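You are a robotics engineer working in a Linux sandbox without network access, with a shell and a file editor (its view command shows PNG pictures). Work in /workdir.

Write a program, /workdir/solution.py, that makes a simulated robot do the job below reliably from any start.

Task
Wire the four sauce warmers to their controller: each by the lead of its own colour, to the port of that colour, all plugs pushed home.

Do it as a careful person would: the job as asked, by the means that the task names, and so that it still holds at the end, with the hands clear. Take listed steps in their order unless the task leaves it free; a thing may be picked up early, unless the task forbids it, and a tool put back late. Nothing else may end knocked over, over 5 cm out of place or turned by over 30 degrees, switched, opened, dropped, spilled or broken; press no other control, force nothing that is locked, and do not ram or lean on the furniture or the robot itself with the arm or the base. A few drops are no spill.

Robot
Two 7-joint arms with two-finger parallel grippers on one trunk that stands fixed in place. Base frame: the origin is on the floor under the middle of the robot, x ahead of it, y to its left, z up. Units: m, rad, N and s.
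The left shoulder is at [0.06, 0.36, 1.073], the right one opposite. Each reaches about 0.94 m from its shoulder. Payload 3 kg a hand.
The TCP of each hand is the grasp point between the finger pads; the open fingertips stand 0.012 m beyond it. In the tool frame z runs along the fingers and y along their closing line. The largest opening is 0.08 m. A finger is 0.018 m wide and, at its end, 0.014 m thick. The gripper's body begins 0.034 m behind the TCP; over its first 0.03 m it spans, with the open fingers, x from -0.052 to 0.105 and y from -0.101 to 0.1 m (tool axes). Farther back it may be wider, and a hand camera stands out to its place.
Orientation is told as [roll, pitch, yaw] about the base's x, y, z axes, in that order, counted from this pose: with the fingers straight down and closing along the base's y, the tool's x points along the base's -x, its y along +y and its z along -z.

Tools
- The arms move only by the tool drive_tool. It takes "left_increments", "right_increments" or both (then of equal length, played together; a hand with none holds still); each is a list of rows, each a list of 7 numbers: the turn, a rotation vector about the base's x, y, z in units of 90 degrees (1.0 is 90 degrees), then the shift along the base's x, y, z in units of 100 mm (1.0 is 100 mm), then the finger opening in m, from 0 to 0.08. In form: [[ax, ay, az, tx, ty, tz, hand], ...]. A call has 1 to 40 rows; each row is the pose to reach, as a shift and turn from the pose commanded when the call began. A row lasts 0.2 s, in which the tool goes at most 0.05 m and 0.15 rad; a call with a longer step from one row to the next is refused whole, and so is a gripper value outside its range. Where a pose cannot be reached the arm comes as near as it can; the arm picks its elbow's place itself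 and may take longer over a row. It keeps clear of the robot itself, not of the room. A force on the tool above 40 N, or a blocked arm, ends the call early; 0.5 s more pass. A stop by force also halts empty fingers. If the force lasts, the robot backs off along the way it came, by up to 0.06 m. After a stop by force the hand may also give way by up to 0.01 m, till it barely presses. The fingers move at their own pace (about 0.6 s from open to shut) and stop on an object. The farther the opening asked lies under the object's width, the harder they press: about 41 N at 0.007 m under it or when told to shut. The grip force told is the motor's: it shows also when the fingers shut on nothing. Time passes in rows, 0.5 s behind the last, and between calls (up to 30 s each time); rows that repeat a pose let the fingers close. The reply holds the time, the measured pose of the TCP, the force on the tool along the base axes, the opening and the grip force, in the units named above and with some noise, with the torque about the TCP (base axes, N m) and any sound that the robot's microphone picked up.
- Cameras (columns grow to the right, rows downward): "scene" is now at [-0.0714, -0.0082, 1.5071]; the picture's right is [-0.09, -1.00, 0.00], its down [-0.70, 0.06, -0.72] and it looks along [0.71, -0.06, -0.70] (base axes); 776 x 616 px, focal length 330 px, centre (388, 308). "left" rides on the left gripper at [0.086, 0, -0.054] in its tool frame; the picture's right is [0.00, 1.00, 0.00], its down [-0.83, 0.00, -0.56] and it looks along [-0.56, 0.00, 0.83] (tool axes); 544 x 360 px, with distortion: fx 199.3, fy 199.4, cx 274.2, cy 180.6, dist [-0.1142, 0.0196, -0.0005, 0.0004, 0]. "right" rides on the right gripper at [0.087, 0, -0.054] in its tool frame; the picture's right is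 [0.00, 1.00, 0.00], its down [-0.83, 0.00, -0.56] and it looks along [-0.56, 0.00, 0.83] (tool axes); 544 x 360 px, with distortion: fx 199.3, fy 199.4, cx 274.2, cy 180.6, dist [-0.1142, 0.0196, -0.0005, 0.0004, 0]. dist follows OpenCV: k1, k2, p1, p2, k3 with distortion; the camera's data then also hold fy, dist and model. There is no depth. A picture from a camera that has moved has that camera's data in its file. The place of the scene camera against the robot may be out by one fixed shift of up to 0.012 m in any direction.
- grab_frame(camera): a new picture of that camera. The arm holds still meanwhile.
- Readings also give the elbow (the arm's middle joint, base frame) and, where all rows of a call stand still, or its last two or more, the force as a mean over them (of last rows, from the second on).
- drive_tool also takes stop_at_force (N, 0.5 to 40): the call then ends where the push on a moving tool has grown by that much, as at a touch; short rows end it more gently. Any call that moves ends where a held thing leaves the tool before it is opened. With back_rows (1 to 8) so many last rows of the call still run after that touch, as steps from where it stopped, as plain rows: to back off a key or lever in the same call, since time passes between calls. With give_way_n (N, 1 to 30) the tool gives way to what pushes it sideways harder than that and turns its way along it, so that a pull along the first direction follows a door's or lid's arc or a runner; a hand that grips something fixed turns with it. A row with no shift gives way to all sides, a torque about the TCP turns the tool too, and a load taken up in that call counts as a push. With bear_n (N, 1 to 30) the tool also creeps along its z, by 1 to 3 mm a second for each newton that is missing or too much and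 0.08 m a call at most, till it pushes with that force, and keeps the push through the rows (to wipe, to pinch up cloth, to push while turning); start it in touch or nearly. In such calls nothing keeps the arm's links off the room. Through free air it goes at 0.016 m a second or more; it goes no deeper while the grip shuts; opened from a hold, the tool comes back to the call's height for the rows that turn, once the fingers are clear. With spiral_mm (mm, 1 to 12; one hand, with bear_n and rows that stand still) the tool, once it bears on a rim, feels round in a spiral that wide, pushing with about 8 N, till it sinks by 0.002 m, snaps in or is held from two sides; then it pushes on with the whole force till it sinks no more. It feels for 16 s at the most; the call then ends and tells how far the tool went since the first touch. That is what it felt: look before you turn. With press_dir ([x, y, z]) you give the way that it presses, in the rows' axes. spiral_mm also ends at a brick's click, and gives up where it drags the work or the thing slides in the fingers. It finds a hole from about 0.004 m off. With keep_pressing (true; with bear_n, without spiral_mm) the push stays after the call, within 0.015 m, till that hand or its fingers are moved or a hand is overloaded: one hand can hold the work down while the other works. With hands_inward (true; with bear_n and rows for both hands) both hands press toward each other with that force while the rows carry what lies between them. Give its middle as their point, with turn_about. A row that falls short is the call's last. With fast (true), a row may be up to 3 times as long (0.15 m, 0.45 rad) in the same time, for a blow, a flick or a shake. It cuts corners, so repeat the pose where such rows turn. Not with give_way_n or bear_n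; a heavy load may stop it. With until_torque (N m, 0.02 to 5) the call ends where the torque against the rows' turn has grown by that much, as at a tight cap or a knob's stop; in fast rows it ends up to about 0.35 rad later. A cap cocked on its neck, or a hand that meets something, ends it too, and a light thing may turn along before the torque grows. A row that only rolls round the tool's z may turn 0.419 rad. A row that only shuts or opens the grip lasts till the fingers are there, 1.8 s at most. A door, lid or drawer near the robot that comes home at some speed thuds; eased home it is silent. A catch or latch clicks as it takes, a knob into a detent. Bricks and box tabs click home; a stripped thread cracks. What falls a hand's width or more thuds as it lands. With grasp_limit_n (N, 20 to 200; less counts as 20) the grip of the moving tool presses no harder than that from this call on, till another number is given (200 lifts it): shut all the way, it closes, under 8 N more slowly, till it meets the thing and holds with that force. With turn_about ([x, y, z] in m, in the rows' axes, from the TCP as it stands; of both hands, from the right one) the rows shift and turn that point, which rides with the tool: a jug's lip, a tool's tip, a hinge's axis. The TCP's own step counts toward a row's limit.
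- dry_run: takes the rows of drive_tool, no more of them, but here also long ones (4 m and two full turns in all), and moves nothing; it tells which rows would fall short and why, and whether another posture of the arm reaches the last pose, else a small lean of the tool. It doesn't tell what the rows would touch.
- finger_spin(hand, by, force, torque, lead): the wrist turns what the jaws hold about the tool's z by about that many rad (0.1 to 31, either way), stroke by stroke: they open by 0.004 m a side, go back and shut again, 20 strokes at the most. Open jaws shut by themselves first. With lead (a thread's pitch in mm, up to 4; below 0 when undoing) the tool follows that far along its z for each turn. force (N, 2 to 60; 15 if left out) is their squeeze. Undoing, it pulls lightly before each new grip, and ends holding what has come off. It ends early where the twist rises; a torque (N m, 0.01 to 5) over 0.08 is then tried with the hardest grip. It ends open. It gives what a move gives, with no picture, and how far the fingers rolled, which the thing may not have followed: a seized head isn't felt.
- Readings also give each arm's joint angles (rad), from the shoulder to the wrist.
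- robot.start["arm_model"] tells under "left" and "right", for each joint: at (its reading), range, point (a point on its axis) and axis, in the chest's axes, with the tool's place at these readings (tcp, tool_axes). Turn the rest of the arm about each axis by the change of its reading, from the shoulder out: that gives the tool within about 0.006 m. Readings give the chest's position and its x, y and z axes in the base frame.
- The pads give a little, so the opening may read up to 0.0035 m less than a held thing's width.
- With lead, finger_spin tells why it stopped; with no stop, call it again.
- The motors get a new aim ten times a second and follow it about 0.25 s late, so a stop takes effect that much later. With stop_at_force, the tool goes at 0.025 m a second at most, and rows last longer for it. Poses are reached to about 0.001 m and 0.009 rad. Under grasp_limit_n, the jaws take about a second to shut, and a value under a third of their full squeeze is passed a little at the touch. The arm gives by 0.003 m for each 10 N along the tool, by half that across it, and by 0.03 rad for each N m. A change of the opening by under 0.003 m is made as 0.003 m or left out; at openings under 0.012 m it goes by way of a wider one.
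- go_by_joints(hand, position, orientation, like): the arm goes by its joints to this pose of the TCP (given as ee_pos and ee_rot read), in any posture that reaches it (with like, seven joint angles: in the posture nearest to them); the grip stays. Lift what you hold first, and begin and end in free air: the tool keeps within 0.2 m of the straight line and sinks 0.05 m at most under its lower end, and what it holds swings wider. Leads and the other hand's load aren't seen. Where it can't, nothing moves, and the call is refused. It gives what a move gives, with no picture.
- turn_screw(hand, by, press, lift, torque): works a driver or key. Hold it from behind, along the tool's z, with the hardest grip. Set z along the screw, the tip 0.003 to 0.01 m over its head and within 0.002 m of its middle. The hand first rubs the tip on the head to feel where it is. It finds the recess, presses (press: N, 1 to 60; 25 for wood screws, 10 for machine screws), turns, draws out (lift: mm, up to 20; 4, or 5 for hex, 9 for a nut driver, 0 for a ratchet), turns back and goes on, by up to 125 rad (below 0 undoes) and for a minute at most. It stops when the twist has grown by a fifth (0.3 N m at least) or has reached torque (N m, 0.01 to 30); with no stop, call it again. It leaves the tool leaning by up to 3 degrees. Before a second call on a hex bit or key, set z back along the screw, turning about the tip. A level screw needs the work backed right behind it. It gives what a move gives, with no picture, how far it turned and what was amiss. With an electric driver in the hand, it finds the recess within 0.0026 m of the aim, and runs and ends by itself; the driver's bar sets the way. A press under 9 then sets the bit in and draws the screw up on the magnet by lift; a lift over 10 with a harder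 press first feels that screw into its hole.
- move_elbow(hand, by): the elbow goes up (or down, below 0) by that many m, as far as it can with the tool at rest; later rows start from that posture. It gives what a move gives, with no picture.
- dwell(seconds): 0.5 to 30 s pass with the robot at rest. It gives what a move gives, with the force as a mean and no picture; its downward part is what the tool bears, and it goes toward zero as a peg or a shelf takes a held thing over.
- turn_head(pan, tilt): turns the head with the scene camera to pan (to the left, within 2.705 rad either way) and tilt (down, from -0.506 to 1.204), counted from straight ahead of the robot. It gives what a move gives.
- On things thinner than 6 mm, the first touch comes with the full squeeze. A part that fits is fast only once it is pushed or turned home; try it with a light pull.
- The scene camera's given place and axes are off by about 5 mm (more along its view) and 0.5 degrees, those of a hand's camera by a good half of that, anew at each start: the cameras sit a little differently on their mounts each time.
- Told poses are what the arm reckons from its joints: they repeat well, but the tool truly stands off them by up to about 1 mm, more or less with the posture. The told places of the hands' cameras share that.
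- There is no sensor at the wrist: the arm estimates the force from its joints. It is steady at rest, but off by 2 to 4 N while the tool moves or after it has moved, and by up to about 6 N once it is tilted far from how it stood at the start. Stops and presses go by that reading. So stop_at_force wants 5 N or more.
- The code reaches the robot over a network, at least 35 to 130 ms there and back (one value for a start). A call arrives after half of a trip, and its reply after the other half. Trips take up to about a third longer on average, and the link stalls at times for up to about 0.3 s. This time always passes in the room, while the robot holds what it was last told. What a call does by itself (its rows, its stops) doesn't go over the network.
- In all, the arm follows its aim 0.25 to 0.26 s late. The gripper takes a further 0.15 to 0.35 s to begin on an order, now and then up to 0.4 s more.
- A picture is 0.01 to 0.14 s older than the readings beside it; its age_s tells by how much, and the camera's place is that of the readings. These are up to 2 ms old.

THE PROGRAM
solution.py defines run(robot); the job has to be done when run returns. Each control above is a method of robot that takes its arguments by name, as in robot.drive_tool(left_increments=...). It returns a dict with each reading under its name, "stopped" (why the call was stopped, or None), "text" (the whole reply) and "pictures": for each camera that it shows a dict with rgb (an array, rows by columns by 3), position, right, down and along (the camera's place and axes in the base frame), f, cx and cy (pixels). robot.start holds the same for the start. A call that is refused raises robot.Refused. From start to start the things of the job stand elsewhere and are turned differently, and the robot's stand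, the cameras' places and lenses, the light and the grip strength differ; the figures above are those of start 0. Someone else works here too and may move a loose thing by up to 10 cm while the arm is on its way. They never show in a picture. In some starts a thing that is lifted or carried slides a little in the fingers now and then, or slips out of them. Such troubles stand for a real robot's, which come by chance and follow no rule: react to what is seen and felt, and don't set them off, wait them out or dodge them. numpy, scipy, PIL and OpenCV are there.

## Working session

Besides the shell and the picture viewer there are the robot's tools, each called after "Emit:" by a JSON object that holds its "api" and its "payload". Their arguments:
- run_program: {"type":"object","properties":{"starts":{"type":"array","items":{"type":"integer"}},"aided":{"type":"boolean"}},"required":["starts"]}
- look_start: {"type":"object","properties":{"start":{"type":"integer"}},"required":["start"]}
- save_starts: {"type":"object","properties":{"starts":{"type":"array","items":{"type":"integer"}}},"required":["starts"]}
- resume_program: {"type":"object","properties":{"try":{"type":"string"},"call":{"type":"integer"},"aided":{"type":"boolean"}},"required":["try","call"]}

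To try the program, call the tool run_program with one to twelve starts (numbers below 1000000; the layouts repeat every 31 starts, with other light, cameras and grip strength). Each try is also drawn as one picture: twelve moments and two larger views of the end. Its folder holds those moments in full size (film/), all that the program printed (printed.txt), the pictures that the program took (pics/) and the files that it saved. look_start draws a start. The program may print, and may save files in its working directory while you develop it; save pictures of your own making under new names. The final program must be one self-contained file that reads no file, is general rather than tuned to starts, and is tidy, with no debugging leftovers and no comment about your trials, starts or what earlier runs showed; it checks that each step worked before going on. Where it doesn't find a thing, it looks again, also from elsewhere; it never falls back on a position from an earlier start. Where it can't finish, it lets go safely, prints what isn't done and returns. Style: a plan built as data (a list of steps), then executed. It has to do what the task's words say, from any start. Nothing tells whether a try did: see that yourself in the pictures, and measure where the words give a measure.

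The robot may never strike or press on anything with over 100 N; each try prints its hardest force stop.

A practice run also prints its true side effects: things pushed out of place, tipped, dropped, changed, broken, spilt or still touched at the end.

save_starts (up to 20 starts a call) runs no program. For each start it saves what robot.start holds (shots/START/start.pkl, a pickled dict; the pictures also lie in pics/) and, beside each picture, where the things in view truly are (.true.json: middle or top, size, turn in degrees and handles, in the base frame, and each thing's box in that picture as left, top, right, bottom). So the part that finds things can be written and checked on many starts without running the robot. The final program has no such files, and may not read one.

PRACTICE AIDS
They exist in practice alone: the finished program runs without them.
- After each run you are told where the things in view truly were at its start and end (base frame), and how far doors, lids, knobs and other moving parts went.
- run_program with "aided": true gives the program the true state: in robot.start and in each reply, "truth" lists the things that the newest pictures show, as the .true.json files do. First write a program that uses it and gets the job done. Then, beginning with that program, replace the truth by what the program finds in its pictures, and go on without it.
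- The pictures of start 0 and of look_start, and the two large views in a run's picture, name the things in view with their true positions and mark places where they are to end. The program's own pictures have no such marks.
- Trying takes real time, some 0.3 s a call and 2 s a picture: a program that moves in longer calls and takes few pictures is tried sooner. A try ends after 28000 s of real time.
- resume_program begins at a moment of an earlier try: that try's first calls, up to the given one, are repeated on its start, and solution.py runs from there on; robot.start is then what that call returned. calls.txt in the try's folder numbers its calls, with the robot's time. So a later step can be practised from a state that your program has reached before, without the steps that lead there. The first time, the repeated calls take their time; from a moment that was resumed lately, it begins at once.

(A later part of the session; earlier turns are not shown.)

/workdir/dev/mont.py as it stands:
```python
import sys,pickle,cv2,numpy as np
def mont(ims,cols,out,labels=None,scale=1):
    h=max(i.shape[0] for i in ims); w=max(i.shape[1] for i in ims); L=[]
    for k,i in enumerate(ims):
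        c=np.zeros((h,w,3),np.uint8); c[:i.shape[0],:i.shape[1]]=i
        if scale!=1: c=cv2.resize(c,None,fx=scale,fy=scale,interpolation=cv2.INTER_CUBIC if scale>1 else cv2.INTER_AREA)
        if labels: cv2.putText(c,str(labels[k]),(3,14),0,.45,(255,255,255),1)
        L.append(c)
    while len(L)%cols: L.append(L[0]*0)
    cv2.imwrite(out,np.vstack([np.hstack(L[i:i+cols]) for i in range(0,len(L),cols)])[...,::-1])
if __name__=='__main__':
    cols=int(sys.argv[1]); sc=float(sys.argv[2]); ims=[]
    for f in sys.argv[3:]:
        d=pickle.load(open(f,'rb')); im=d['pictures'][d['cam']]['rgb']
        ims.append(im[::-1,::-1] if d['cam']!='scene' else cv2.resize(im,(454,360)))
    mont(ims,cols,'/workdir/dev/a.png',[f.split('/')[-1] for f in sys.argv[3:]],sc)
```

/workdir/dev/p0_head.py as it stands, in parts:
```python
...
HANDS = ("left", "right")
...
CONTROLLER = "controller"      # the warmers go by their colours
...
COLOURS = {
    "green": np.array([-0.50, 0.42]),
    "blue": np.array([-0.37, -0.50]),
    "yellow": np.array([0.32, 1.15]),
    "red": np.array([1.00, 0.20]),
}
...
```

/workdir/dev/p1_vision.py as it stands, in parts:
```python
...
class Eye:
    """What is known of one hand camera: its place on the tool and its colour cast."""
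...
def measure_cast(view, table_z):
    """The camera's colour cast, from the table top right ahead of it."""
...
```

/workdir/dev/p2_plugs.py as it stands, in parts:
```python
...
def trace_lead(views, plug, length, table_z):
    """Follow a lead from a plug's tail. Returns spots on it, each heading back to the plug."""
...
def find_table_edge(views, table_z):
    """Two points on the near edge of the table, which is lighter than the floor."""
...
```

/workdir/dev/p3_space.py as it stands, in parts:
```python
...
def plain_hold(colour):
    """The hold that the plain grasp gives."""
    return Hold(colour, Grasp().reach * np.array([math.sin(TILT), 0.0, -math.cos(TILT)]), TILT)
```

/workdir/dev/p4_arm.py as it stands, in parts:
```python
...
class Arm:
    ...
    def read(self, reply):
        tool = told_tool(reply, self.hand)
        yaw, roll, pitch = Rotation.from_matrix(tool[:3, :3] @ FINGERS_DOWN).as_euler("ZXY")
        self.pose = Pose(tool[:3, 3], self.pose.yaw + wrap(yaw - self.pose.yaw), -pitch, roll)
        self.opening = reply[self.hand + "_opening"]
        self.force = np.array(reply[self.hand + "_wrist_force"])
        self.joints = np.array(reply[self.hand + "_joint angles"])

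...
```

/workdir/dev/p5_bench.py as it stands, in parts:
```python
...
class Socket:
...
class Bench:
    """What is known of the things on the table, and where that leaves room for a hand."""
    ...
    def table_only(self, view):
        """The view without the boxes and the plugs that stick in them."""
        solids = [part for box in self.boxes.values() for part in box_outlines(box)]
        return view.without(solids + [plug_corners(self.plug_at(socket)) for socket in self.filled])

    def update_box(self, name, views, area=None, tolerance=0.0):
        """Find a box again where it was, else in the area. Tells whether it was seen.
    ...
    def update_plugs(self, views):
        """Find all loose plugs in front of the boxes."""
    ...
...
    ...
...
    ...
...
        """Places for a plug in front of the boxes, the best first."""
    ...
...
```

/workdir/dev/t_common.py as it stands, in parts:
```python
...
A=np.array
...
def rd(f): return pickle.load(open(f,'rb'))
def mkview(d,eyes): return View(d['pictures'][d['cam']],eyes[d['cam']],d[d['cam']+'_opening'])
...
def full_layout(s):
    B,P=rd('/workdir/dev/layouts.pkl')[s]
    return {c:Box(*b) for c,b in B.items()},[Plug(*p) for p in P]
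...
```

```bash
        for name, box in list(self.boxes.items()):
            if distance_from_box(box, point) < 0.16:
                self.update_box(name, [view], tolerance=0.003)
        view = self.table_only(view)
        self.views.append(view)
        self.loose = [plug for plug in self.loose if np.linalg.norm(plug.origin - point) > 0.085]
        for colour in COLOURS:
            for plug in find_plugs([view], colour, around(point, 0.1), self.table_z)[:self.loose_count(colour)]:
                self.loose = self.others(plug) + [plug]

    # -------- room and clutter

    def room(self, poses, opening, apart_from=None):
        """The least distance of the hand from the boxes and from the plugs that stick in them."""
        hand = np.vstack([HAND_POINTS, finger_points(opening)])
        points = np.vstack([carry(pose.place, hand) for pose in poses])
        middle = points.mean(0)
        gaps = [distance_from_box(box, points).min() for box in self.boxes.values()
                if np.linalg.norm(box.origin - middle) < 0.35]
        gaps += [distance_from_plug(self.plug_at(socket), points).min() for socket in self.filled - {apart_from}]
        body = points.reshape(len(poses), -1, 3)[:, :len(HAND_POINTS), 2].min()
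        return min([body - self.table_z - 0.003, *gaps])

    def room_from_loose(self, pose, opening, plug):
        """The least distance of the hand from the loose plugs other than this one."""
        points = carry(pose.place, np.vstack([HAND_POINTS, finger_points(opening)]))
        return min((distance_from_plug(other, points).min() for other in self.others(plug)), default=1.0)

    def covered(self, place, xs, ys, height, colours=tuple(COLOURS), views=None):
        """The share of a patch that leads cover. It is given in the frame of a plug or a spot."""
        points = carry(frame(turned("z", place.yaw), self.at_height(place.origin, height)), grid(xs, ys, [0.0]))
        return seen_leads(views or self.views, colours, points).mean()

    def finger_clutter(self, plug, grasp, inner, views=None):
        """How far leads cover the table under the left and the right finger and on their way in."""
        spot = Plug(plug.colour, plug.origin + grasp.along * heading(plug.yaw), plug.yaw + grasp.turn)
        xs, ys = np.linspace(-0.01, 0.01, 9), np.linspace(inner, grasp.opening / 2 + 0.015, 9)
        return [self.covered(spot, xs, side * ys, LEAD_RADIUS, views=views) for side in (1, -1)]

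    # -------- choosing how to take hold

    def grasps_for(self, plug):
        """The ways of taking a plug that leave room for the hand, as (cost, grasp)."""
        views = [self.views[-1].without([plug_body(plug)])]
        foreign = [colour for colour in COLOURS if colour != plug.colour]
        options = []
        for along, turn in grid([0.0, -0.005, -0.01, 0.005, 0.01], GRASP_TURNS):
            plain = Grasp(along, turn)
            beside = self.finger_clutter(plug, plain, 0.008, views)
            across = self.covered(plug, along + np.linspace(-0.01, 0.01, 9), np.linspace(-0.005, 0.005, 5),
                                  2 * PLUG_HALF_WIDTH + LEAD_RADIUS, foreign, self.views[-1:])
            base = 35 * abs(along) + 0.6 * (along > 0) + abs(math.sin(turn)) + plain.backward + 15 * across
            for (tilt, roll), clearance in itertools.product(GRASP_LEANS, (0.001, 0.005)):
                grasp = Grasp(along, turn, tilt, roll, clearance)
                if grasp.reach < 0.0155:
                    clutter = 10 * sum(beside) if clearance < 2 * LEAD_RADIUS else 0.2 + sum(beside) + 2 * min(beside)
                    options.append((base + clutter + (TILT - tilt) + 1.5 * abs(roll), grasp))
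        return self.with_room(plug, options)

    def with_room(self, plug, options):
        """The cheaper of these grasps that leave room for the hand; little room costs more."""
        kept, best = [], math.inf
        for cost, grasp in sorted(options, key=lambda option: option[0]):
            if cost > best + 1.5:
                break
            pose = grasp.pose(plug)
            room = min(self.room([pose], grasp.opening), self.room_from_loose(pose, grasp.opening, plug) + 0.002)
            if room > 0.002:
                kept.append((cost + 150 * max(0.0, 0.006 - room), grasp))
                best = min(best, kept[-1][0])
        return kept

    def pinches_for(self, spots, ideal):
        """The ways of pinching a lead at one of its spots, as (cost, spot's index, grasp)."""
        options = []
        for index, spot in list(enumerate(spots))[3:-2:2]:
            if self.from_edge(spot.origin) > 0.012:
                grasps = [Grasp(0.0, turn, 0.0, 0.0, -0.001) for turn in GRASP_TURNS]
                costs = [abs(math.sin(grasp.turn)) + 0.2 * grasp.backward + 0.03 * abs(index - ideal)
                         + 15 * sum(self.finger_clutter(spot, grasp, 0.008)) for grasp in grasps]
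                lying = replace(spot, colour=None, origin=self.at_height(spot.origin, PLUG_HALF_WIDTH))
                options += [(cost, index, grasp) for cost, grasp in self.with_room(lying, zip(costs, grasps))]
        return options

    def rake_for(self, plug):
        """Where shut fingers come down behind a plug to draw it into the open."""
        box = min(self.boxes.values(), key=lambda box: distance_from_box(box, plug.origin))
        fingers, options = finger_points(0.0), []
        for turn, along, tilt, roll in grid([0.0, 0.25, -0.25, 0.5, -0.5], [-0.011, -0.02, 0.0],
                                            [TILT, 0.38], [0.0, 0.17, -0.17, 0.34, -0.34]):
            pose = Pose(plug.origin + along * heading(plug.yaw), box.yaw + turn, tilt, roll)
            pose = pose.shifted(0.01, up=self.table_z + 0.003 - carry(pose.place, fingers)[:, 2].min())
            while distance_from_plug(plug, carry(pose.place, fingers)).min() < 0.0025:
                pose = pose.shifted(0.001)
            room = min(self.room([pose], 0.0), self.room_from_loose(pose, 0.0, plug) + 0.002)
            slant = abs(math.cos(plug.yaw - pose.yaw))
            cost = (0.4 * abs(turn) + 0.7 * slant + 15 * abs(along + 0.011) + 2 * (tilt - TILT) + abs(roll)
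                    + 200 * max(0.0, 0.004 - room))
            options.append((cost, pose))
        return min(options, key=lambda option: option[0])[1]

    # -------- choosing where to go

    def free_places(self, ideal, colour, yaw):
        """Places for a plug in front of the boxes, the best first."""
        foreign = [other for other in COLOURS if other != colour]
        line = self.boxes[CONTROLLER].origin[0]
        places = []
        for x, y, turn in grid(line - np.arange(0.06, 0.25, 0.015), ideal[1] + np.linspace(-0.21, 0.21, 29),
                               [0.0, 0.5, -0.5, 1.0, -1.0, 1.5, -1.5]):
            plug = Plug(colour, self.at_height((x, y), PLUG_HALF_WIDTH), yaw + turn)
            inside = self.from_edge(plug.origin)
            if inside > 0.035 and math.cos(plug.yaw) > -0.2:
                xs = np.linspace(-0.024, 0.024, 13)
                under = self.covered(plug, xs, np.linspace(-0.008, 0.008, 5), LEAD_RADIUS, foreign)
                beside = self.covered(plug, xs, np.linspace(-0.03, 0.03, 16), LEAD_RADIUS, foreign)
                track = plug.origin - np.outer([0.0, 0.04, 0.08], heading(plug.yaw))
                near = min((distance_from_plug(other, track).min() for other in self.loose), default=1.0)
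                cost = (np.linalg.norm((plug.origin - ideal)[:2]) + 0.04 * abs(turn) + under + beside
                        + 4 * max(0.0, 0.045 - near) + 2 * max(0.0, 0.07 - inside))
                places.append((cost, plug))
        return [plug for _, plug in sorted(places, key=lambda place: place[0])]

    def approach_for(self, socket, hold):
        """The best way in at a socket, as (room, roll about the plug, gap to come down at)."""
        options = []
        for roll, gap in grid(np.linspace(-0.6, 0.6, 13), [0.024, 0.016]):
            last, first = (hold.pose(self.plug_at(socket, way), roll) for way in (0.0, gap))
            room = self.room([last, first, first.shifted(up=0.02), first.shifted(up=0.045)], 2 * PLUG_HALF_WIDTH, socket)
            options.append((abs(roll) - 10 * gap + 200 * max(0.0, 0.003 - room), room, roll, gap))
        return min(options)[1:]
E
python3 - <<'E'
s=open('/workdir/dev/p3_space.py').read()
s=s.replace('''def box_outlines(box):''','''def plug_body(plug):
    """The corners of a plug's square body, with a margin for blur."""
    return carry(plug.place, grid([-0.016, 0.016], [-0.009, 0.009], [-0.0065, 0.0075]))


def box_outlines(box):''')
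open('/workdir/dev/p3_space.py','w').write(s)
s=open('/workdir/dev/p0_head.py').read()
s=s.replace('''
# Shifts of the places''','''
# Turns of the hand against a plug, and its leans as (tilt, roll), that a grasp may have.
GRASP_TURNS = [spin + turn for spin in (0.0, math.pi) for turn in (0.0, 0.22, -0.22, 0.45, -0.45)]
GRASP_LEANS = [(tilt, roll) for tilt in (TILT, 0.15, 0.0) for roll in (0.0, 0.12, -0.12, 0.23, -0.23, 0.33, -0.33)]

# Shifts of the places''')
open('/workdir/dev/p0_head.py','w').write(s)
E
cat > p6_job.py <<'E'


# ---------------------------------------------------------------- the job

class Job:
    """The robot's skills. Each checks what it did and raises Trouble if it went wrong."""

    def __init__(self, robot):
        self.arms = [Arm(robot, hand) for hand in HANDS]
        self.bench = Bench()
        self.tried = []             # grasps that failed on the plug now being fetched

    # -------- getting about

    def overhead(self, pose):
        return pose.at_height(max(pose.position[2], self.bench.table_z + TRAVEL_HEIGHT))

    def rise(self, arm):
        """Go straight up, clear of the boxes."""
        top = self.overhead(arm.pose)
        if top.position[2] > arm.pose.position[2] + 0.01:
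            arm.haul(top) if arm.hold else arm.go(top, 0.025)

    def cross(self, arm, goal, opening=None):
        """Go to over a pose, above the boxes' heads."""
        self.rise(arm)
        if opening is not None:
            arm.asked_opening = opening
        arm.haul(self.overhead(goal)) if arm.hold else arm.go(self.overhead(goal))

    def travel(self, arm, goal, opening=None):
        """The same, with the other arm out of the way."""
        for other in self.arms:
            if other is not arm:
                self.park(other)
        self.cross(arm, goal, opening)

    def descend(self, arm, goal):
        if arm.feel(goal) > 0.004:
            raise Trouble(f"the {arm.hand} hand met something on its way down")

    def park(self, arm):
        rest = Pose(self.bench.at_height((0.47, 0.42 * arm.side), 0.27), 0.0, 0.0)
        if np.linalg.norm(arm.pose.position - rest.position) > 0.02:
            self.cross(arm, rest)
            arm.straighten()

    def stand_clear(self):
        for arm in self.arms:
            self.park(arm)

    # -------- looking

    def overlook(self, arm, shift=(0.0, 0.0, 0.0)):
        """Bring a hand high over its half of the table."""
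        place = self.bench.at_height((0.6, 0.2), 0.24) + shift
        self.cross(arm, Pose(place * [1, arm.side, 1], 0.0, 0.0), 0.08)

    def calibrate(self):
        """Learn each hand camera's colour cast and its true place on the tool."""
        for arm in self.arms:
            for shift in VANTAGE_SHIFTS:
                self.overlook(arm, shift)
                arm.go(replace(arm.pose, tilt=-0.3))
                views = [arm.look()]
                arm.grip(0.035)
                views.append(arm.look())
                mount = calibrate_mount(views)
                if mount is not None:
                    arm.eye.mount = mount
                    break
            self.overlook(arm)
            arm.eye.cast = measure_cast(arm.look(), self.bench.table_z)

    def survey(self, colour=None):
        """Find the boxes and the loose plugs; looks from elsewhere while any are missing."""
        bench, views = self.bench, []
        for shift in VANTAGE_SHIFTS:
            for arm in sorted(self.arms, key=lambda arm: abs(arm.pose.position[1])):
                self.overlook(arm, shift)
                views.append(arm.look())
            for name in (CONTROLLER, *COLOURS):
                bench.update_box(name, views[-2:], (0.6, 1.05, -0.65, 0.65), 0.005)
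            if len(bench.boxes) > len(COLOURS):
                bench.edge = bench.edge or find_table_edge(views, bench.table_z)
                bench.update_plugs(views)
                if colour is None or any(plug.colour == colour for plug in bench.loose):
                    return
        if len(bench.boxes) <= len(COLOURS):
            raise Trouble("not all the boxes were found")

    def feel_table(self):
        """Measure the table's height with a light touch on a bare spot."""
        bench = self.bench
        for place in bench.free_places(bench.boxes[CONTROLLER].origin - [0.12, 0, 0], None, 0.0):
            pose = Pose(bench.at_height(place.origin, 0.0), 0.0)
            if bench.room([pose.shifted(up=0.014)], 0.0) > 0.015:
                arm = max(self.arms, key=lambda arm: arm.spare_reach(pose))
                self.travel(arm, pose, 0.0)
                arm.feel(pose, 6.0)
                bench.table_z = np.clip(carry(arm.pose.place, finger_points(0.0))[:, 2].min(),
                                        BENCH_HEIGHT - 0.012, BENCH_HEIGHT + 0.012)
                return

    def look_closely(self, point):
        """Look straight down on the things round a point."""
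        pose = self.overhead(Pose(point, 0.0, 0.0).shifted(0.03))
        arm = max(self.arms, key=lambda arm: arm.spare_reach(pose))
        self.travel(arm, arm.within_reach(pose), 0.08)
        self.bench.update_near(arm.look(), point)

    def inspect(self, socket):
        """Look at a socket from near by and note whether its plug is home."""
        bench = self.bench
        for _ in range(3):
            plug = bench.plug_at(socket)
            pose = Pose(bench.at_height(plug.origin, 0.125), plug.yaw, 0.1).shifted(-0.03)
            if bench.room([pose], 0.08) < 0.02:
                pose = self.overhead(pose)
            arm = min(self.serving(socket), key=lambda arm: np.linalg.norm(arm.pose.position - pose.position))
            self.travel(arm, pose, 0.08)
            self.descend(arm, pose)
            view = arm.look()
            if bench.update_box(socket.box, [view], around(plug.origin, 0.13)):
                gap = measure_seat([view], bench.boxes[socket.box], socket.colour)
                note('seat', socket, gap)
                (bench.filled.discard if gap is None else bench.filled.add)(socket)
                (bench.home.add if gap is not None and gap < 0.0035 else bench.home.discard)(socket)
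                return
            self.survey()
        raise Trouble(f"{socket} isn't in sight")

    # -------- taking hold

    def cheapest(self, options, serving):
        """Of (cost, pose, ...) options the best that an arm can reach, with that arm and its cost."""
        ranked = [(cost + (arm not in serving) + 10 * max(0.0, 0.03 - arm.spare_reach(pose)), arm, pose, *rest)
                  for (cost, pose, *rest), arm in itertools.product(options, self.arms)
                  if min(arm.spare_reach(pose), arm.spare_reach(self.overhead(pose))) > 0.003]
        for option in sorted(ranked, key=lambda option: option[0])[:8]:
            _, arm, pose, *_ = option
            if arm.can_follow([self.overhead(pose), pose]):
                return option
        return None

    def pick_up(self, arm, plug, grasp):
        """Take a plug by the sides of its body."""
        bench = self.bench
        hover = grasp.pose(plug).shifted(up=0.04)
        self.travel(arm, hover, grasp.opening)
        self.descend(arm, hover)
        seen, agreeing = fit_plug([bench.views[-1], arm.look()], plug, [0.003, 0.003, 0.002, 0.15, 0.08])
        note('hover', seen, agreeing)
        if agreeing < 0.4 or np.linalg.norm((seen.origin - plug.origin)[:2]) > 0.006:
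            raise Trouble(f"the {plug.colour} plug isn't where it was")
        raised = max(0.0, seen.origin[2] - bench.table_z - PLUG_HALF_WIDTH - 0.0015)
        plug = replace(seen, origin=bench.at_height(seen.origin, PLUG_HALF_WIDTH + raised))
        pose = grasp.pose(plug)
        arm.go(pose.shifted(up=0.025), 0.01)
        if arm.feel(pose) > 0.006:
            raise Trouble(f"the fingers met something beside the {plug.colour} plug")
        arm.grip(0.0)
        if not 0.0105 < arm.opening < 0.0145:
            note('opening', arm.opening)
            arm.grip(grasp.opening)
            raise Trouble(f"the fingers didn't shut on the {plug.colour} plug")
        offset = turned("ZX", [arm.pose.yaw, arm.pose.roll]).T @ (plug.origin - arm.pose.position)
        arm.hold = Hold(plug.colour, offset * [1, 0, 1], grasp.tilt, grasp.backward)
        note('hold', arm.hold.offset * 1000, arm.opening)
        bench.loose = bench.others(plug)

    def put_down(self, arm, taker):
        """Lay the held plug on a free place where the taker can get it with the plain grasp."""
        bench, hold = self.bench, arm.hold
        yaw = arm.pose.yaw + math.pi * hold.backward
        ideal = taker.within_reach(Pose(bench.at_height(arm.pose.position, 0.016), wrap(yaw))).position
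        for place in bench.free_places(ideal, hold.colour, np.clip(wrap(yaw), -1.5, 1.5)):
            pose, next_pose = hold.pose(place), Grasp().pose(place)
            if (min(arm.spare_reach(pose), taker.spare_reach(next_pose) - 0.02) > 0.005
                    and bench.room([pose, next_pose], FINGER_GAP) > 0.012 and bench.from_edge(pose.position) > 0.01):
                break
        else:
            raise Trouble(f"there is no free place for the {hold.colour} plug")
        note('put', place)
        if hold.by_lead:
            dangling = abs(hold.offset[0])
            start = replace(pose, position=pose.position + 0.7 * dangling * heading(place.yaw)).shifted(up=dangling)
            self.travel(arm, start)
            self.descend(arm, start)
            self.descend(arm, pose.shifted(up=0.012))
        else:
            self.travel(arm, pose)
        arm.feel(pose, 6.0)
        self.let_go(arm)

    def let_go(self, arm):
        arm.grip(FINGER_GAP)
        arm.hold = None
        arm.go(arm.pose.shifted(up=0.03), 0.01)

    def draw_out(self, spots, ideal, taker):
        """Pinch a lead at one of its spots, lift it out and lay it down. Tells whether there was a way to."""
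        bench = self.bench
        lying = [replace(spot, origin=bench.at_height(spot.origin, PLUG_HALF_WIDTH)) for spot in spots]
        choice = self.cheapest([(cost + 0.5 * self.tried.count(grasp), grasp.pose(lying[index]), index, grasp)
                                for cost, index, grasp in bench.pinches_for(spots, ideal)], self.arms)
        if choice is None or choice[0] > 4:
            return False
        _, arm, pose, index, grasp = choice
        note('pinch', choice[0], arm.hand, pose, index, grasp)
        self.tried.append(grasp)
        self.travel(arm, pose, grasp.opening)
        if arm.feel(pose, 6.0) > 0.005:
            raise Trouble(f"the fingers met something beside the {spots[0].colour} lead")
        arm.grip(0.0)
        note('pinched', arm.opening)
        length = min(PLUG_TAIL + 0.004 * index, 0.13)
        offset = np.array([-length if grasp.backward else length, 0.0, PLUG_HALF_WIDTH - FINGERTIP - 0.003])
        arm.hold = Hold(spots[0].colour, offset, 0.0, grasp.backward, by_lead=True)
        bench.loose = [plug for plug in bench.loose if plug.colour != arm.hold.colour]
        self.put_down(arm, taker)
        return True

    def rake(self, plug):
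        """Draw a plug a little toward the robot with shut fingers."""
        pose = self.bench.rake_for(plug)
        arm = max(self.arms, key=lambda arm: arm.spare_reach(pose))
        way = min(0.045, self.bench.from_edge(plug.origin) - 0.04)
        note('rake', pose, way, self.bench.room([pose], 0.0))
        if way < 0.01:
            raise Trouble(f"the {plug.colour} plug can't be reached")
        self.travel(arm, pose, 0.0)
        if arm.feel(pose) > 0.006:
            raise Trouble(f"the fingers didn't get behind the {plug.colour} plug")
        arm.feel(arm.pose.shifted(-way), 10.0)
        arm.go(arm.pose.shifted(0.004), 0.01)

    # -------- plugging in

    def serving(self, socket):
        """The arms that reach a socket."""
        pose = plain_hold(socket.colour).pose(self.bench.plug_at(socket))
        arms = sorted(self.arms, key=lambda arm: -arm.spare_reach(pose))
        return arms[:1] + [arm for arm in arms[1:] if arm.spare_reach(pose) > 0.015]

    def fits(self, arm, socket):
        """Whether the arm can plug in as it holds the plug now."""
        hold = arm.hold
        if hold.backward or arm not in self.serving(socket):
            return False
        room, roll, _ = self.bench.approach_for(socket, hold)
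        best_room, best_roll, _ = self.bench.approach_for(socket, plain_hold(hold.colour))
        return (room > min(0.002, best_room - 0.002) and abs(roll) < abs(best_roll) + 0.25
                and arm.spare_reach(hold.pose(self.bench.plug_at(socket), roll)) > 0.005)

    def carry_to(self, arm, socket, pose):
        """Bring the held plug over a pose, so that its lead stays in front of the boxes."""
        start, goal = self.overhead(arm.pose), arm.unwound(self.overhead(pose))
        track = np.linspace(start.position, goal.position, 20)[:-3]
        for back in np.arange(0.0, 0.2, 0.02):
            corner = goal.shifted(-back)
            track = np.linspace(start.position, corner.position, 20)[3:-2] * [1, 1, 0] + self.bench.table_z * UP
            if min(distance_from_box(box, track).min() for box in self.bench.boxes.values()) > 0.015:
                break
        if back > 0:
            self.travel(arm, corner)
        self.travel(arm, goal)

    def line_up(self, arm, socket):
        """Bring the held plug in front of a socket, measuring both on the way. Returns the roll."""
        bench = self.bench
        for _ in range(4):
            _, roll, gap = bench.approach_for(socket, arm.hold)
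            aim = bench.plug_at(socket, gap)
            pose = arm.hold.pose(aim, roll)
            self.carry_to(arm, socket, pose)
            view = arm.look()
            for name, box in list(bench.boxes.items()):
                if distance_from_box(box, aim.origin) < 0.13:
                    bench.update_box(name, [view], around(box.origin, 0.12) if name == socket.box else None, 0.003)
            if np.linalg.norm(bench.plug_at(socket, gap).origin - aim.origin) > 0.005:
                continue
            self.descend(arm, pose.shifted(up=0.055))
            view = arm.look().without([plug_corners(replace(aim, origin=aim.origin + 0.055 * UP))])
            if bench.update_box(socket.box, [view]):
                self.descend(arm, arm.hold.pose(bench.plug_at(socket, gap), roll))
                self.check_hold(arm)
                return roll
            note('box not seen from 55')
        raise Trouble(f"{socket} isn't in sight")

    def check_hold(self, arm):
        """See how the plug sits in the fingers now."""
        hold = arm.hold
        slip = measure_slip(arm.look(), hold)
        note('slip', slip, arm.opening)
        if slip is None or abs(slip) > 0.007 or arm.opening < 0.009:
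            raise Trouble(f"the {hold.colour} plug isn't properly in the fingers")
        arm.hold = replace(hold, offset=hold.offset + UP * (slip - np.clip(slip / 2, -0.0007, 0.0007)))

    def push(self, arm, way, depth, firmly):
        """Push the held plug on step by step from a depth. Tells whether the pin went in.

        The pin leans down on its socket as it gets tight, which keeps the box from sliding.
        """
        start, idle, leaning, entered = arm.pose.position - depth * way, arm.force, 0.0, True
        for _ in range(14):
            resistance, support = (idle - arm.force) @ way, (arm.force - idle)[2]
            lean = 0.0012 if resistance > 8 and depth > 0.002 and support < 8 and leaning < 0.004 else 0.0
            reply = arm.nudge(0.002 * way - lean * UP)
            progress = (arm.pose.position - start) @ way - depth
            depth, leaning = depth + progress, leaning + lean
            resistance = (idle - arm.force) @ way
            note('   push %.1f' % (depth * 1000), turned('z', -arm.pose.yaw) @ (arm.force - idle), 'snap' if 'snap' in reply["text"] else '')
            if "snap" in reply["text"] or reply["stopped"] or resistance > 30 or depth > PIN_LENGTH + 0.006:
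                break
            if depth < 0.003 and progress < 0.0004 and resistance > (13 if firmly else 7):
                entered = False
                break
        if not reply["stopped"]:
            arm.nudge(-0.00025 * max(resistance, 0.0) * way + 0.7 * leaning * UP)
        return entered

    def plug_in(self, arm, socket):
        """Push the held plug home, trying a little higher and lower if it meets the rim."""
        bench = self.bench
        roll = self.line_up(arm, socket)
        aim = bench.plug_at(socket, PIN_LENGTH + 0.003)
        for up, firmly in ((0.0, False), (-0.003, False), (0.003, False), (0.0, True), (-0.006, False), (0.006, False)):
            pose = arm.hold.pose(aim, roll).shifted(up=up)
            arm.go(pose.shifted(-0.002).at_height(arm.pose.position[2]), 0.004)
            arm.go(pose, 0.003)
            depth = (arm.pose.position - pose.position) @ heading(aim.yaw) - 0.003
            note('probe', up, turned('z', -aim.yaw) @ (arm.pose.position - pose.position) * 1000)
            if self.push(arm, heading(aim.yaw), depth, firmly):
                self.let_go(arm)
                bench.filled.add(socket)
                return self.inspect(socket)
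        arm.go(arm.pose.shifted(-0.008), 0.004)
        raise Trouble(f"the plug doesn't go into {socket}")

    def press_home(self, socket):
        """Take hold of a plug that stands out of its socket, and push it in."""
        bench, arm, hold = self.bench, self.serving(socket)[0], plain_hold(socket.colour)
        _, roll, _ = bench.approach_for(socket, hold)
        pose = hold.pose(bench.plug_at(socket, 0.005), roll)
        self.travel(arm, pose, FINGER_GAP)
        self.descend(arm, pose)
        arm.grip(0.0)
        if arm.opening > 0.009:
            self.push(arm, heading(pose.yaw), PIN_LENGTH - 0.005, True)
        self.let_go(arm)
        self.inspect(socket)

    # -------- deciding what to do next

    def fetch(self, socket):
        """Do one thing that brings a plug of its colour nearer to a socket."""
        bench, colour = self.bench, socket.colour
        serving, target = self.serving(socket), bench.plug_at(socket).origin
        self.survey(colour)
        plugs = []
        for rough in [plug for plug in bench.loose if plug.colour == colour]:
            self.look_closely(rough.origin)
            plugs = [plug for plug in bench.loose if plug.colour == colour
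                     and np.linalg.norm(plug.origin - rough.origin) < 0.085 and bench.from_edge(plug.origin) > -0.005]
            if plugs:
                break
        if not plugs:
            return self.retrieve(socket)
        plugs.sort(key=lambda plug: np.linalg.norm(plug.origin - target) - (bench.from_edge(plug.origin) < 0.025))
        options = [(cost + 0.8 * rank + self.tried.count(grasp), grasp.pose(plug), plug, grasp)
                   for rank, plug in enumerate(plugs) for cost, grasp in bench.grasps_for(plug)]
        choice = self.cheapest(options, serving)
        note('fetch', socket, *plugs, '|', *((choice[0], choice[1].hand, choice[3], choice[4]) if choice else ()))
        if choice is None or choice[0] > 3.5 or len(self.tried) % 3 == 2:
            self.tried.append(None)
            spots = trace_lead(bench.views, plugs[0], 0.2, bench.table_z)
            if self.draw_out(spots, 6, serving[0]):
                return
            if choice is None or len(self.tried) % 2:
                return self.rake(plugs[0])
        _, arm, _, plug, grasp = choice
        self.tried.append(grasp)
        self.pick_up(arm, plug, grasp)
        self.tried.clear()
        if self.fits(arm, socket):
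            self.plug_in(arm, socket)
        else:
            self.put_down(arm, serving[0])

    def retrieve(self, socket):
        """Bring a plug that isn't seen back into view, by its lead."""
        bench = self.bench
        if socket.partner not in bench.filled:
            raise Trouble(f"found no loose {socket.colour} plug")

        def trace():
            spots = trace_lead(bench.views, bench.plug_at(socket.partner), LEAD_LENGTH, bench.table_z)
            spots = itertools.takewhile(lambda spot: bench.from_edge(spot.origin) > 0, spots)
            return [replace(spot, yaw=wrap(spot.yaw + math.pi)) for spot in spots][::-1]

        spots = trace()
        if spots:
            self.look_closely(spots[min(8, len(spots) - 1)].origin)
        if not self.draw_out(trace(), 8, self.serving(socket)[0]):
            raise Trouble(f"found no loose {socket.colour} plug")

    def recover(self):
        """Free the hands after trouble."""
        for arm in self.arms:
            if arm.hold:
                with contextlib.suppress(Trouble):
                    if arm.opening > 0.009 or arm.hold.by_lead:
                        self.put_down(arm, arm)
            if arm.hold:
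                with contextlib.suppress(Trouble):
                    arm.feel(arm.pose.at_height(self.bench.table_z + 0.016), 6.0)
                self.let_go(arm)

    def connect(self, socket):
        """Get a plug of its colour home in a socket."""
        self.tried = []
        for _ in range(10):
            if socket in self.bench.home:
                return
            try:
                self.press_home(socket) if socket in self.bench.filled else self.fetch(socket)
            except Trouble as trouble:
                note('TROUBLE', socket, trouble)
                self.recover()
        if socket not in self.bench.home:
            raise Trouble(f"no plug is home in {socket}")


LEAD_ORDER = "yellow", "red", "green", "blue"


def wiring_plan(job):
    """The steps: lead by lead the port and then the warmer; after that each once more, checked."""
    sockets = [Socket(box, colour) for colour in LEAD_ORDER for box in (CONTROLLER, colour)]
    return ([(job.connect, socket) for socket in sockets]
            + [step for socket in sockets for step in ((job.inspect, socket), (job.connect, socket))])


def execute(plan):
    for action, *arguments in plan:
        try:
            note('STEP', action.__name__, *arguments)
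            action(*arguments)
        except Trouble as trouble:
            print("Trouble:", trouble)


def run(robot):
    job = Job(robot)
    execute([(job.calibrate,), (job.survey,), (job.feel_table,)])
    note('table', job.bench.table_z)
    execute(wiring_plan(job))
    execute([(job.stand_clear,)])
    print("home:", len(job.bench.home))
E
python3 - <<'E'
s=open('/workdir/dev/x_tail.py').read()
s=s.replace("    if isinstance(a, float)","    if isinstance(a, Grasp): return f\"G(a{a.along*1000:.0f} u{a.turn:.2f} t{a.tilt:.2f} r{a.roll:.2f} c{a.clearance*1000:.0f})\"\n    if isinstance(a, np.ndarray): return str(np.round(a, 1))\n    if isinstance(a, float)")
s=s.replace("a[0] in ('hover', 'advance')","a[0] in ('hover',)").replace("log(*map(_fmt, a))","log(*map(_fmt, a), '@%d p%d' % (_SPY.calls, _SPY.n) if not a[0].startswith('  ') else '')")
open('/workdir/dev/x_tail.py','w').write(s)
E
./build.sh dev
```

```text
1731 solution.py
```

```bash
cd /workdir/dev && cat > t_bench.py <<'E'
from t_common import *
for _f in ('p4_arm','p5_bench'): exec(compile(open(f'/workdir/dev/{_f}.py').read(),_f,'exec'))
def note(*a): pass
def G(a): return f"G(a{a.along*1000:.0f} u{a.turn:.2f} t{a.tilt:.2f} r{a.roll:.2f} c{a.clearance*1000:.0f})"
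for s in (12,26):
    run=f'/workdir/runs/014_start{s}'
    E={k:Eye(rd(f'/workdir/shots/{s}/start.pkl'),k) for k in HANDS}
    D=[rd(f) for f in sorted(glob.glob(run+'/p[0-9]*.pkl'))]
    V={}
    for d in D:
        h=d['cam']
        if abs(d[h+'_ee_pos'][2]-.98)<.015 and abs(d[h+'_ee_rot'][1])<.1 and h not in V:
            E[h].cast=measure_cast(mkview(d,E),.74); V[h]=mkview(d,E)
    views=list(V.values()); b=Bench(); t=time.time()
    for n in (CONTROLLER,*COLOURS): b.update_box(n,views,(.6,1.05,-.65,.65))
    if 'blue' not in b.boxes: b.boxes['blue']=full_layout(s)[0]['blue']
    print('boxes',len(b.boxes),time.time()-t); t=time.time()
    b.edge=find_table_edge(views,.74); b.update_plugs(views); print('plugs',len(b.loose),time.time()-t)
    for p in b.loose:
        t=time.time(); b.views=[b.table_only(V['left' if p.origin[1]<0 else 'right']),b.table_only(V['left' if p.origin[1]>0 else 'right'])]
        o=sorted(b.grasps_for(p),key=lambda o:o[0]); t1=time.time()-t; t=time.time()
        sp=trace_lead(b.views,p,.2,.74); q=sorted(b.pinches_for(sp,6),key=lambda o:o[0]); t2=time.time()-t
        print(p.colour,p.origin*1000,len(o),o and ('%.2f'%o[0][0],G(o[0][1])),'%.1fs'%t1,'pinch',q and ('%.2f'%q[0][0],q[0][1],G(q[0][2])),'%.1fs'%t2)
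    t=time.time(); P=b.free_places(A([.6,0,.75]),'red',1.2); print(len(P),P[0],time.time()-t)
    for c in COLOURS: print(c,[np.round(b.approach_for(Socket(n,c),plain_hold(c)),3).tolist() for n in (CONTROLLER,c)])
E
python3 t_bench.py
```

```text
boxes 5 2.3995957374572754
plugs 8 2.037367343902588
green [672.2 -77.2 746.5] 79 ('1.70', 'G(a0 u-0.22 t0.15 r-0.23 c1)') 0.8s pinch ('0.63', 27, 'G(a0 u0.00 t0.00 r0.00 c-1)') 0.3s
green [716.2 -85.1 746.5] 0 [] 1.0s pinch ('0.98', 35, 'G(a0 u0.00 t0.00 r0.00 c-1)') 0.3s
blue [648.9 169.6 746.5] 387 ('0.00', 'G(a0 u0.00 t0.30 r0.00 c1)') 0.5s pinch ('0.03', 5, 'G(a0 u0.00 t0.00 r0.00 c-1)') 0.3s
blue [687.5 190.1 746.5] 110 ('0.35', 'G(a0 u0.00 t0.30 r0.23 c1)') 0.6s pinch ('0.21', 13, 'G(a0 u0.00 t0.00 r0.00 c-1)') 0.3s
yellow [540.   95.2 746.5] 418 ('0.00', 'G(a0 u0.00 t0.30 r0.00 c1)') 0.4s pinch ('0.03', 5, 'G(a0 u0.00 t0.00 r0.00 c-1)') 0.1s
yellow [582.4 106.1 746.5] 421 ('0.00', 'G(a0 u0.00 t0.30 r0.00 c1)') 0.5s pinch ('0.03', 5, 'G(a0 u0.00 t0.00 r0.00 c-1)') 0.3s
red [653.6  40.4 746.5] 100 ('0.35', 'G(a0 u0.00 t0.30 r-0.23 c1)') 0.6s pinch ('0.68', 27, 'G(a0 u0.00 t0.00 r0.00 c-1)') 0.3s
red [697.   47.  746.5] 37 ('0.79', 'G(a0 u0.00 t0.00 r-0.33 c1)') 0.9s pinch ('2.71', 39, 'G(a0 u-0.22 t0.00 r0.00 c-1)') 0.3s
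1450 Plug(colour='red', origin=array([0.6, 0. , 0.7]), yaw=np.float64(1.2), pitch=0.0) 0.9951612949371338
green [[0.004, 0.0, 0.024], [0.004, 0.0, 0.024]]
blue [[0.004, 0.0, 0.024], [0.004, 0.0, 0.024]]
yellow [[0.004, 0.0, 0.024], [0.004, 0.0, 0.024]]
red [[0.004, 0.0, 0.024], [0.004, 0.0, 0.024]]
boxes 5 2.3803765773773193
plugs 8 2.3055496215820312
green [ 664.1 -102.4  746.5] 38 ('0.80', 'G(a0 u0.00 t0.00 r-0.33 c1)') 0.7s pinch ('0.93', 37, 'G(a0 u0.00 t0.00 r0.00 c-1)') 0.3s
green [622.6 -87.3 746.5] 95 ('0.35', 'G(a0 u0.00 t0.30 r-0.23 c1)') 0.5s pinch ('0.50', 21, 'G(a0 u0.00 t0.00 r0.00 c-1)') 0.3s
blue [679.2 126.5 746.5] 20 ('0.87', 'G(a0 u0.00 t0.00 r0.33 c1)') 0.9s pinch ('0.93', 37, 'G(a0 u0.00 t0.00 r0.00 c-1)') 0.3s
blue [635.6 125.6 746.5] 124 ('0.35', 'G(a0 u0.00 t0.30 r0.23 c1)') 0.6s pinch ('0.69', 29, 'G(a0 u0.00 t0.00 r0.00 c-1)') 0.3s
yellow [575.2  64.8 746.5] 392 ('0.00', 'G(a0 u0.00 t0.30 r0.00 c1)') 0.4s pinch ('0.03', 5, 'G(a0 u0.00 t0.00 r0.00 c-1)') 0.3s
yellow [531.5  67.8 746.5] 392 ('0.00', 'G(a0 u0.00 t0.30 r0.00 c1)') 0.4s pinch ('0.03', 5, 'G(a0 u0.00 t0.00 r0.00 c-1)') 0.3s
red [608.9 -16.7 746.5] 282 ('0.00', 'G(a0 u0.00 t0.30 r0.00 c1)') 0.4s pinch ('0.03', 5, 'G(a0 u0.00 t0.00 r0.00 c-1)') 0.3s
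red [564.7  -2.3 746.5] 428 ('0.02', 'G(a0 u0.00 t0.30 r0.00 c1)') 0.4s pinch ('0.03', 5, 'G(a0 u0.00 t0.00 r0.00 c-1)') 0.2s
1160 Plug(colour='red', origin=array([ 0.6, -0.1,  0.7]), yaw=np.float64(1.2), pitch=0.0) 0.7732439041137695
green [[0.004, 0.0, 0.024], [0.004, 0.0, 0.024]]
blue [[0.004, 0.0, 0.024], [0.004, 0.0, 0.024]]
yellow [[0.004, 0.0, 0.024], [0.004, 0.0, 0.024]]
red [[0.004, 0.0, 0.024], [0.002, -0.4, 0.024]]
```

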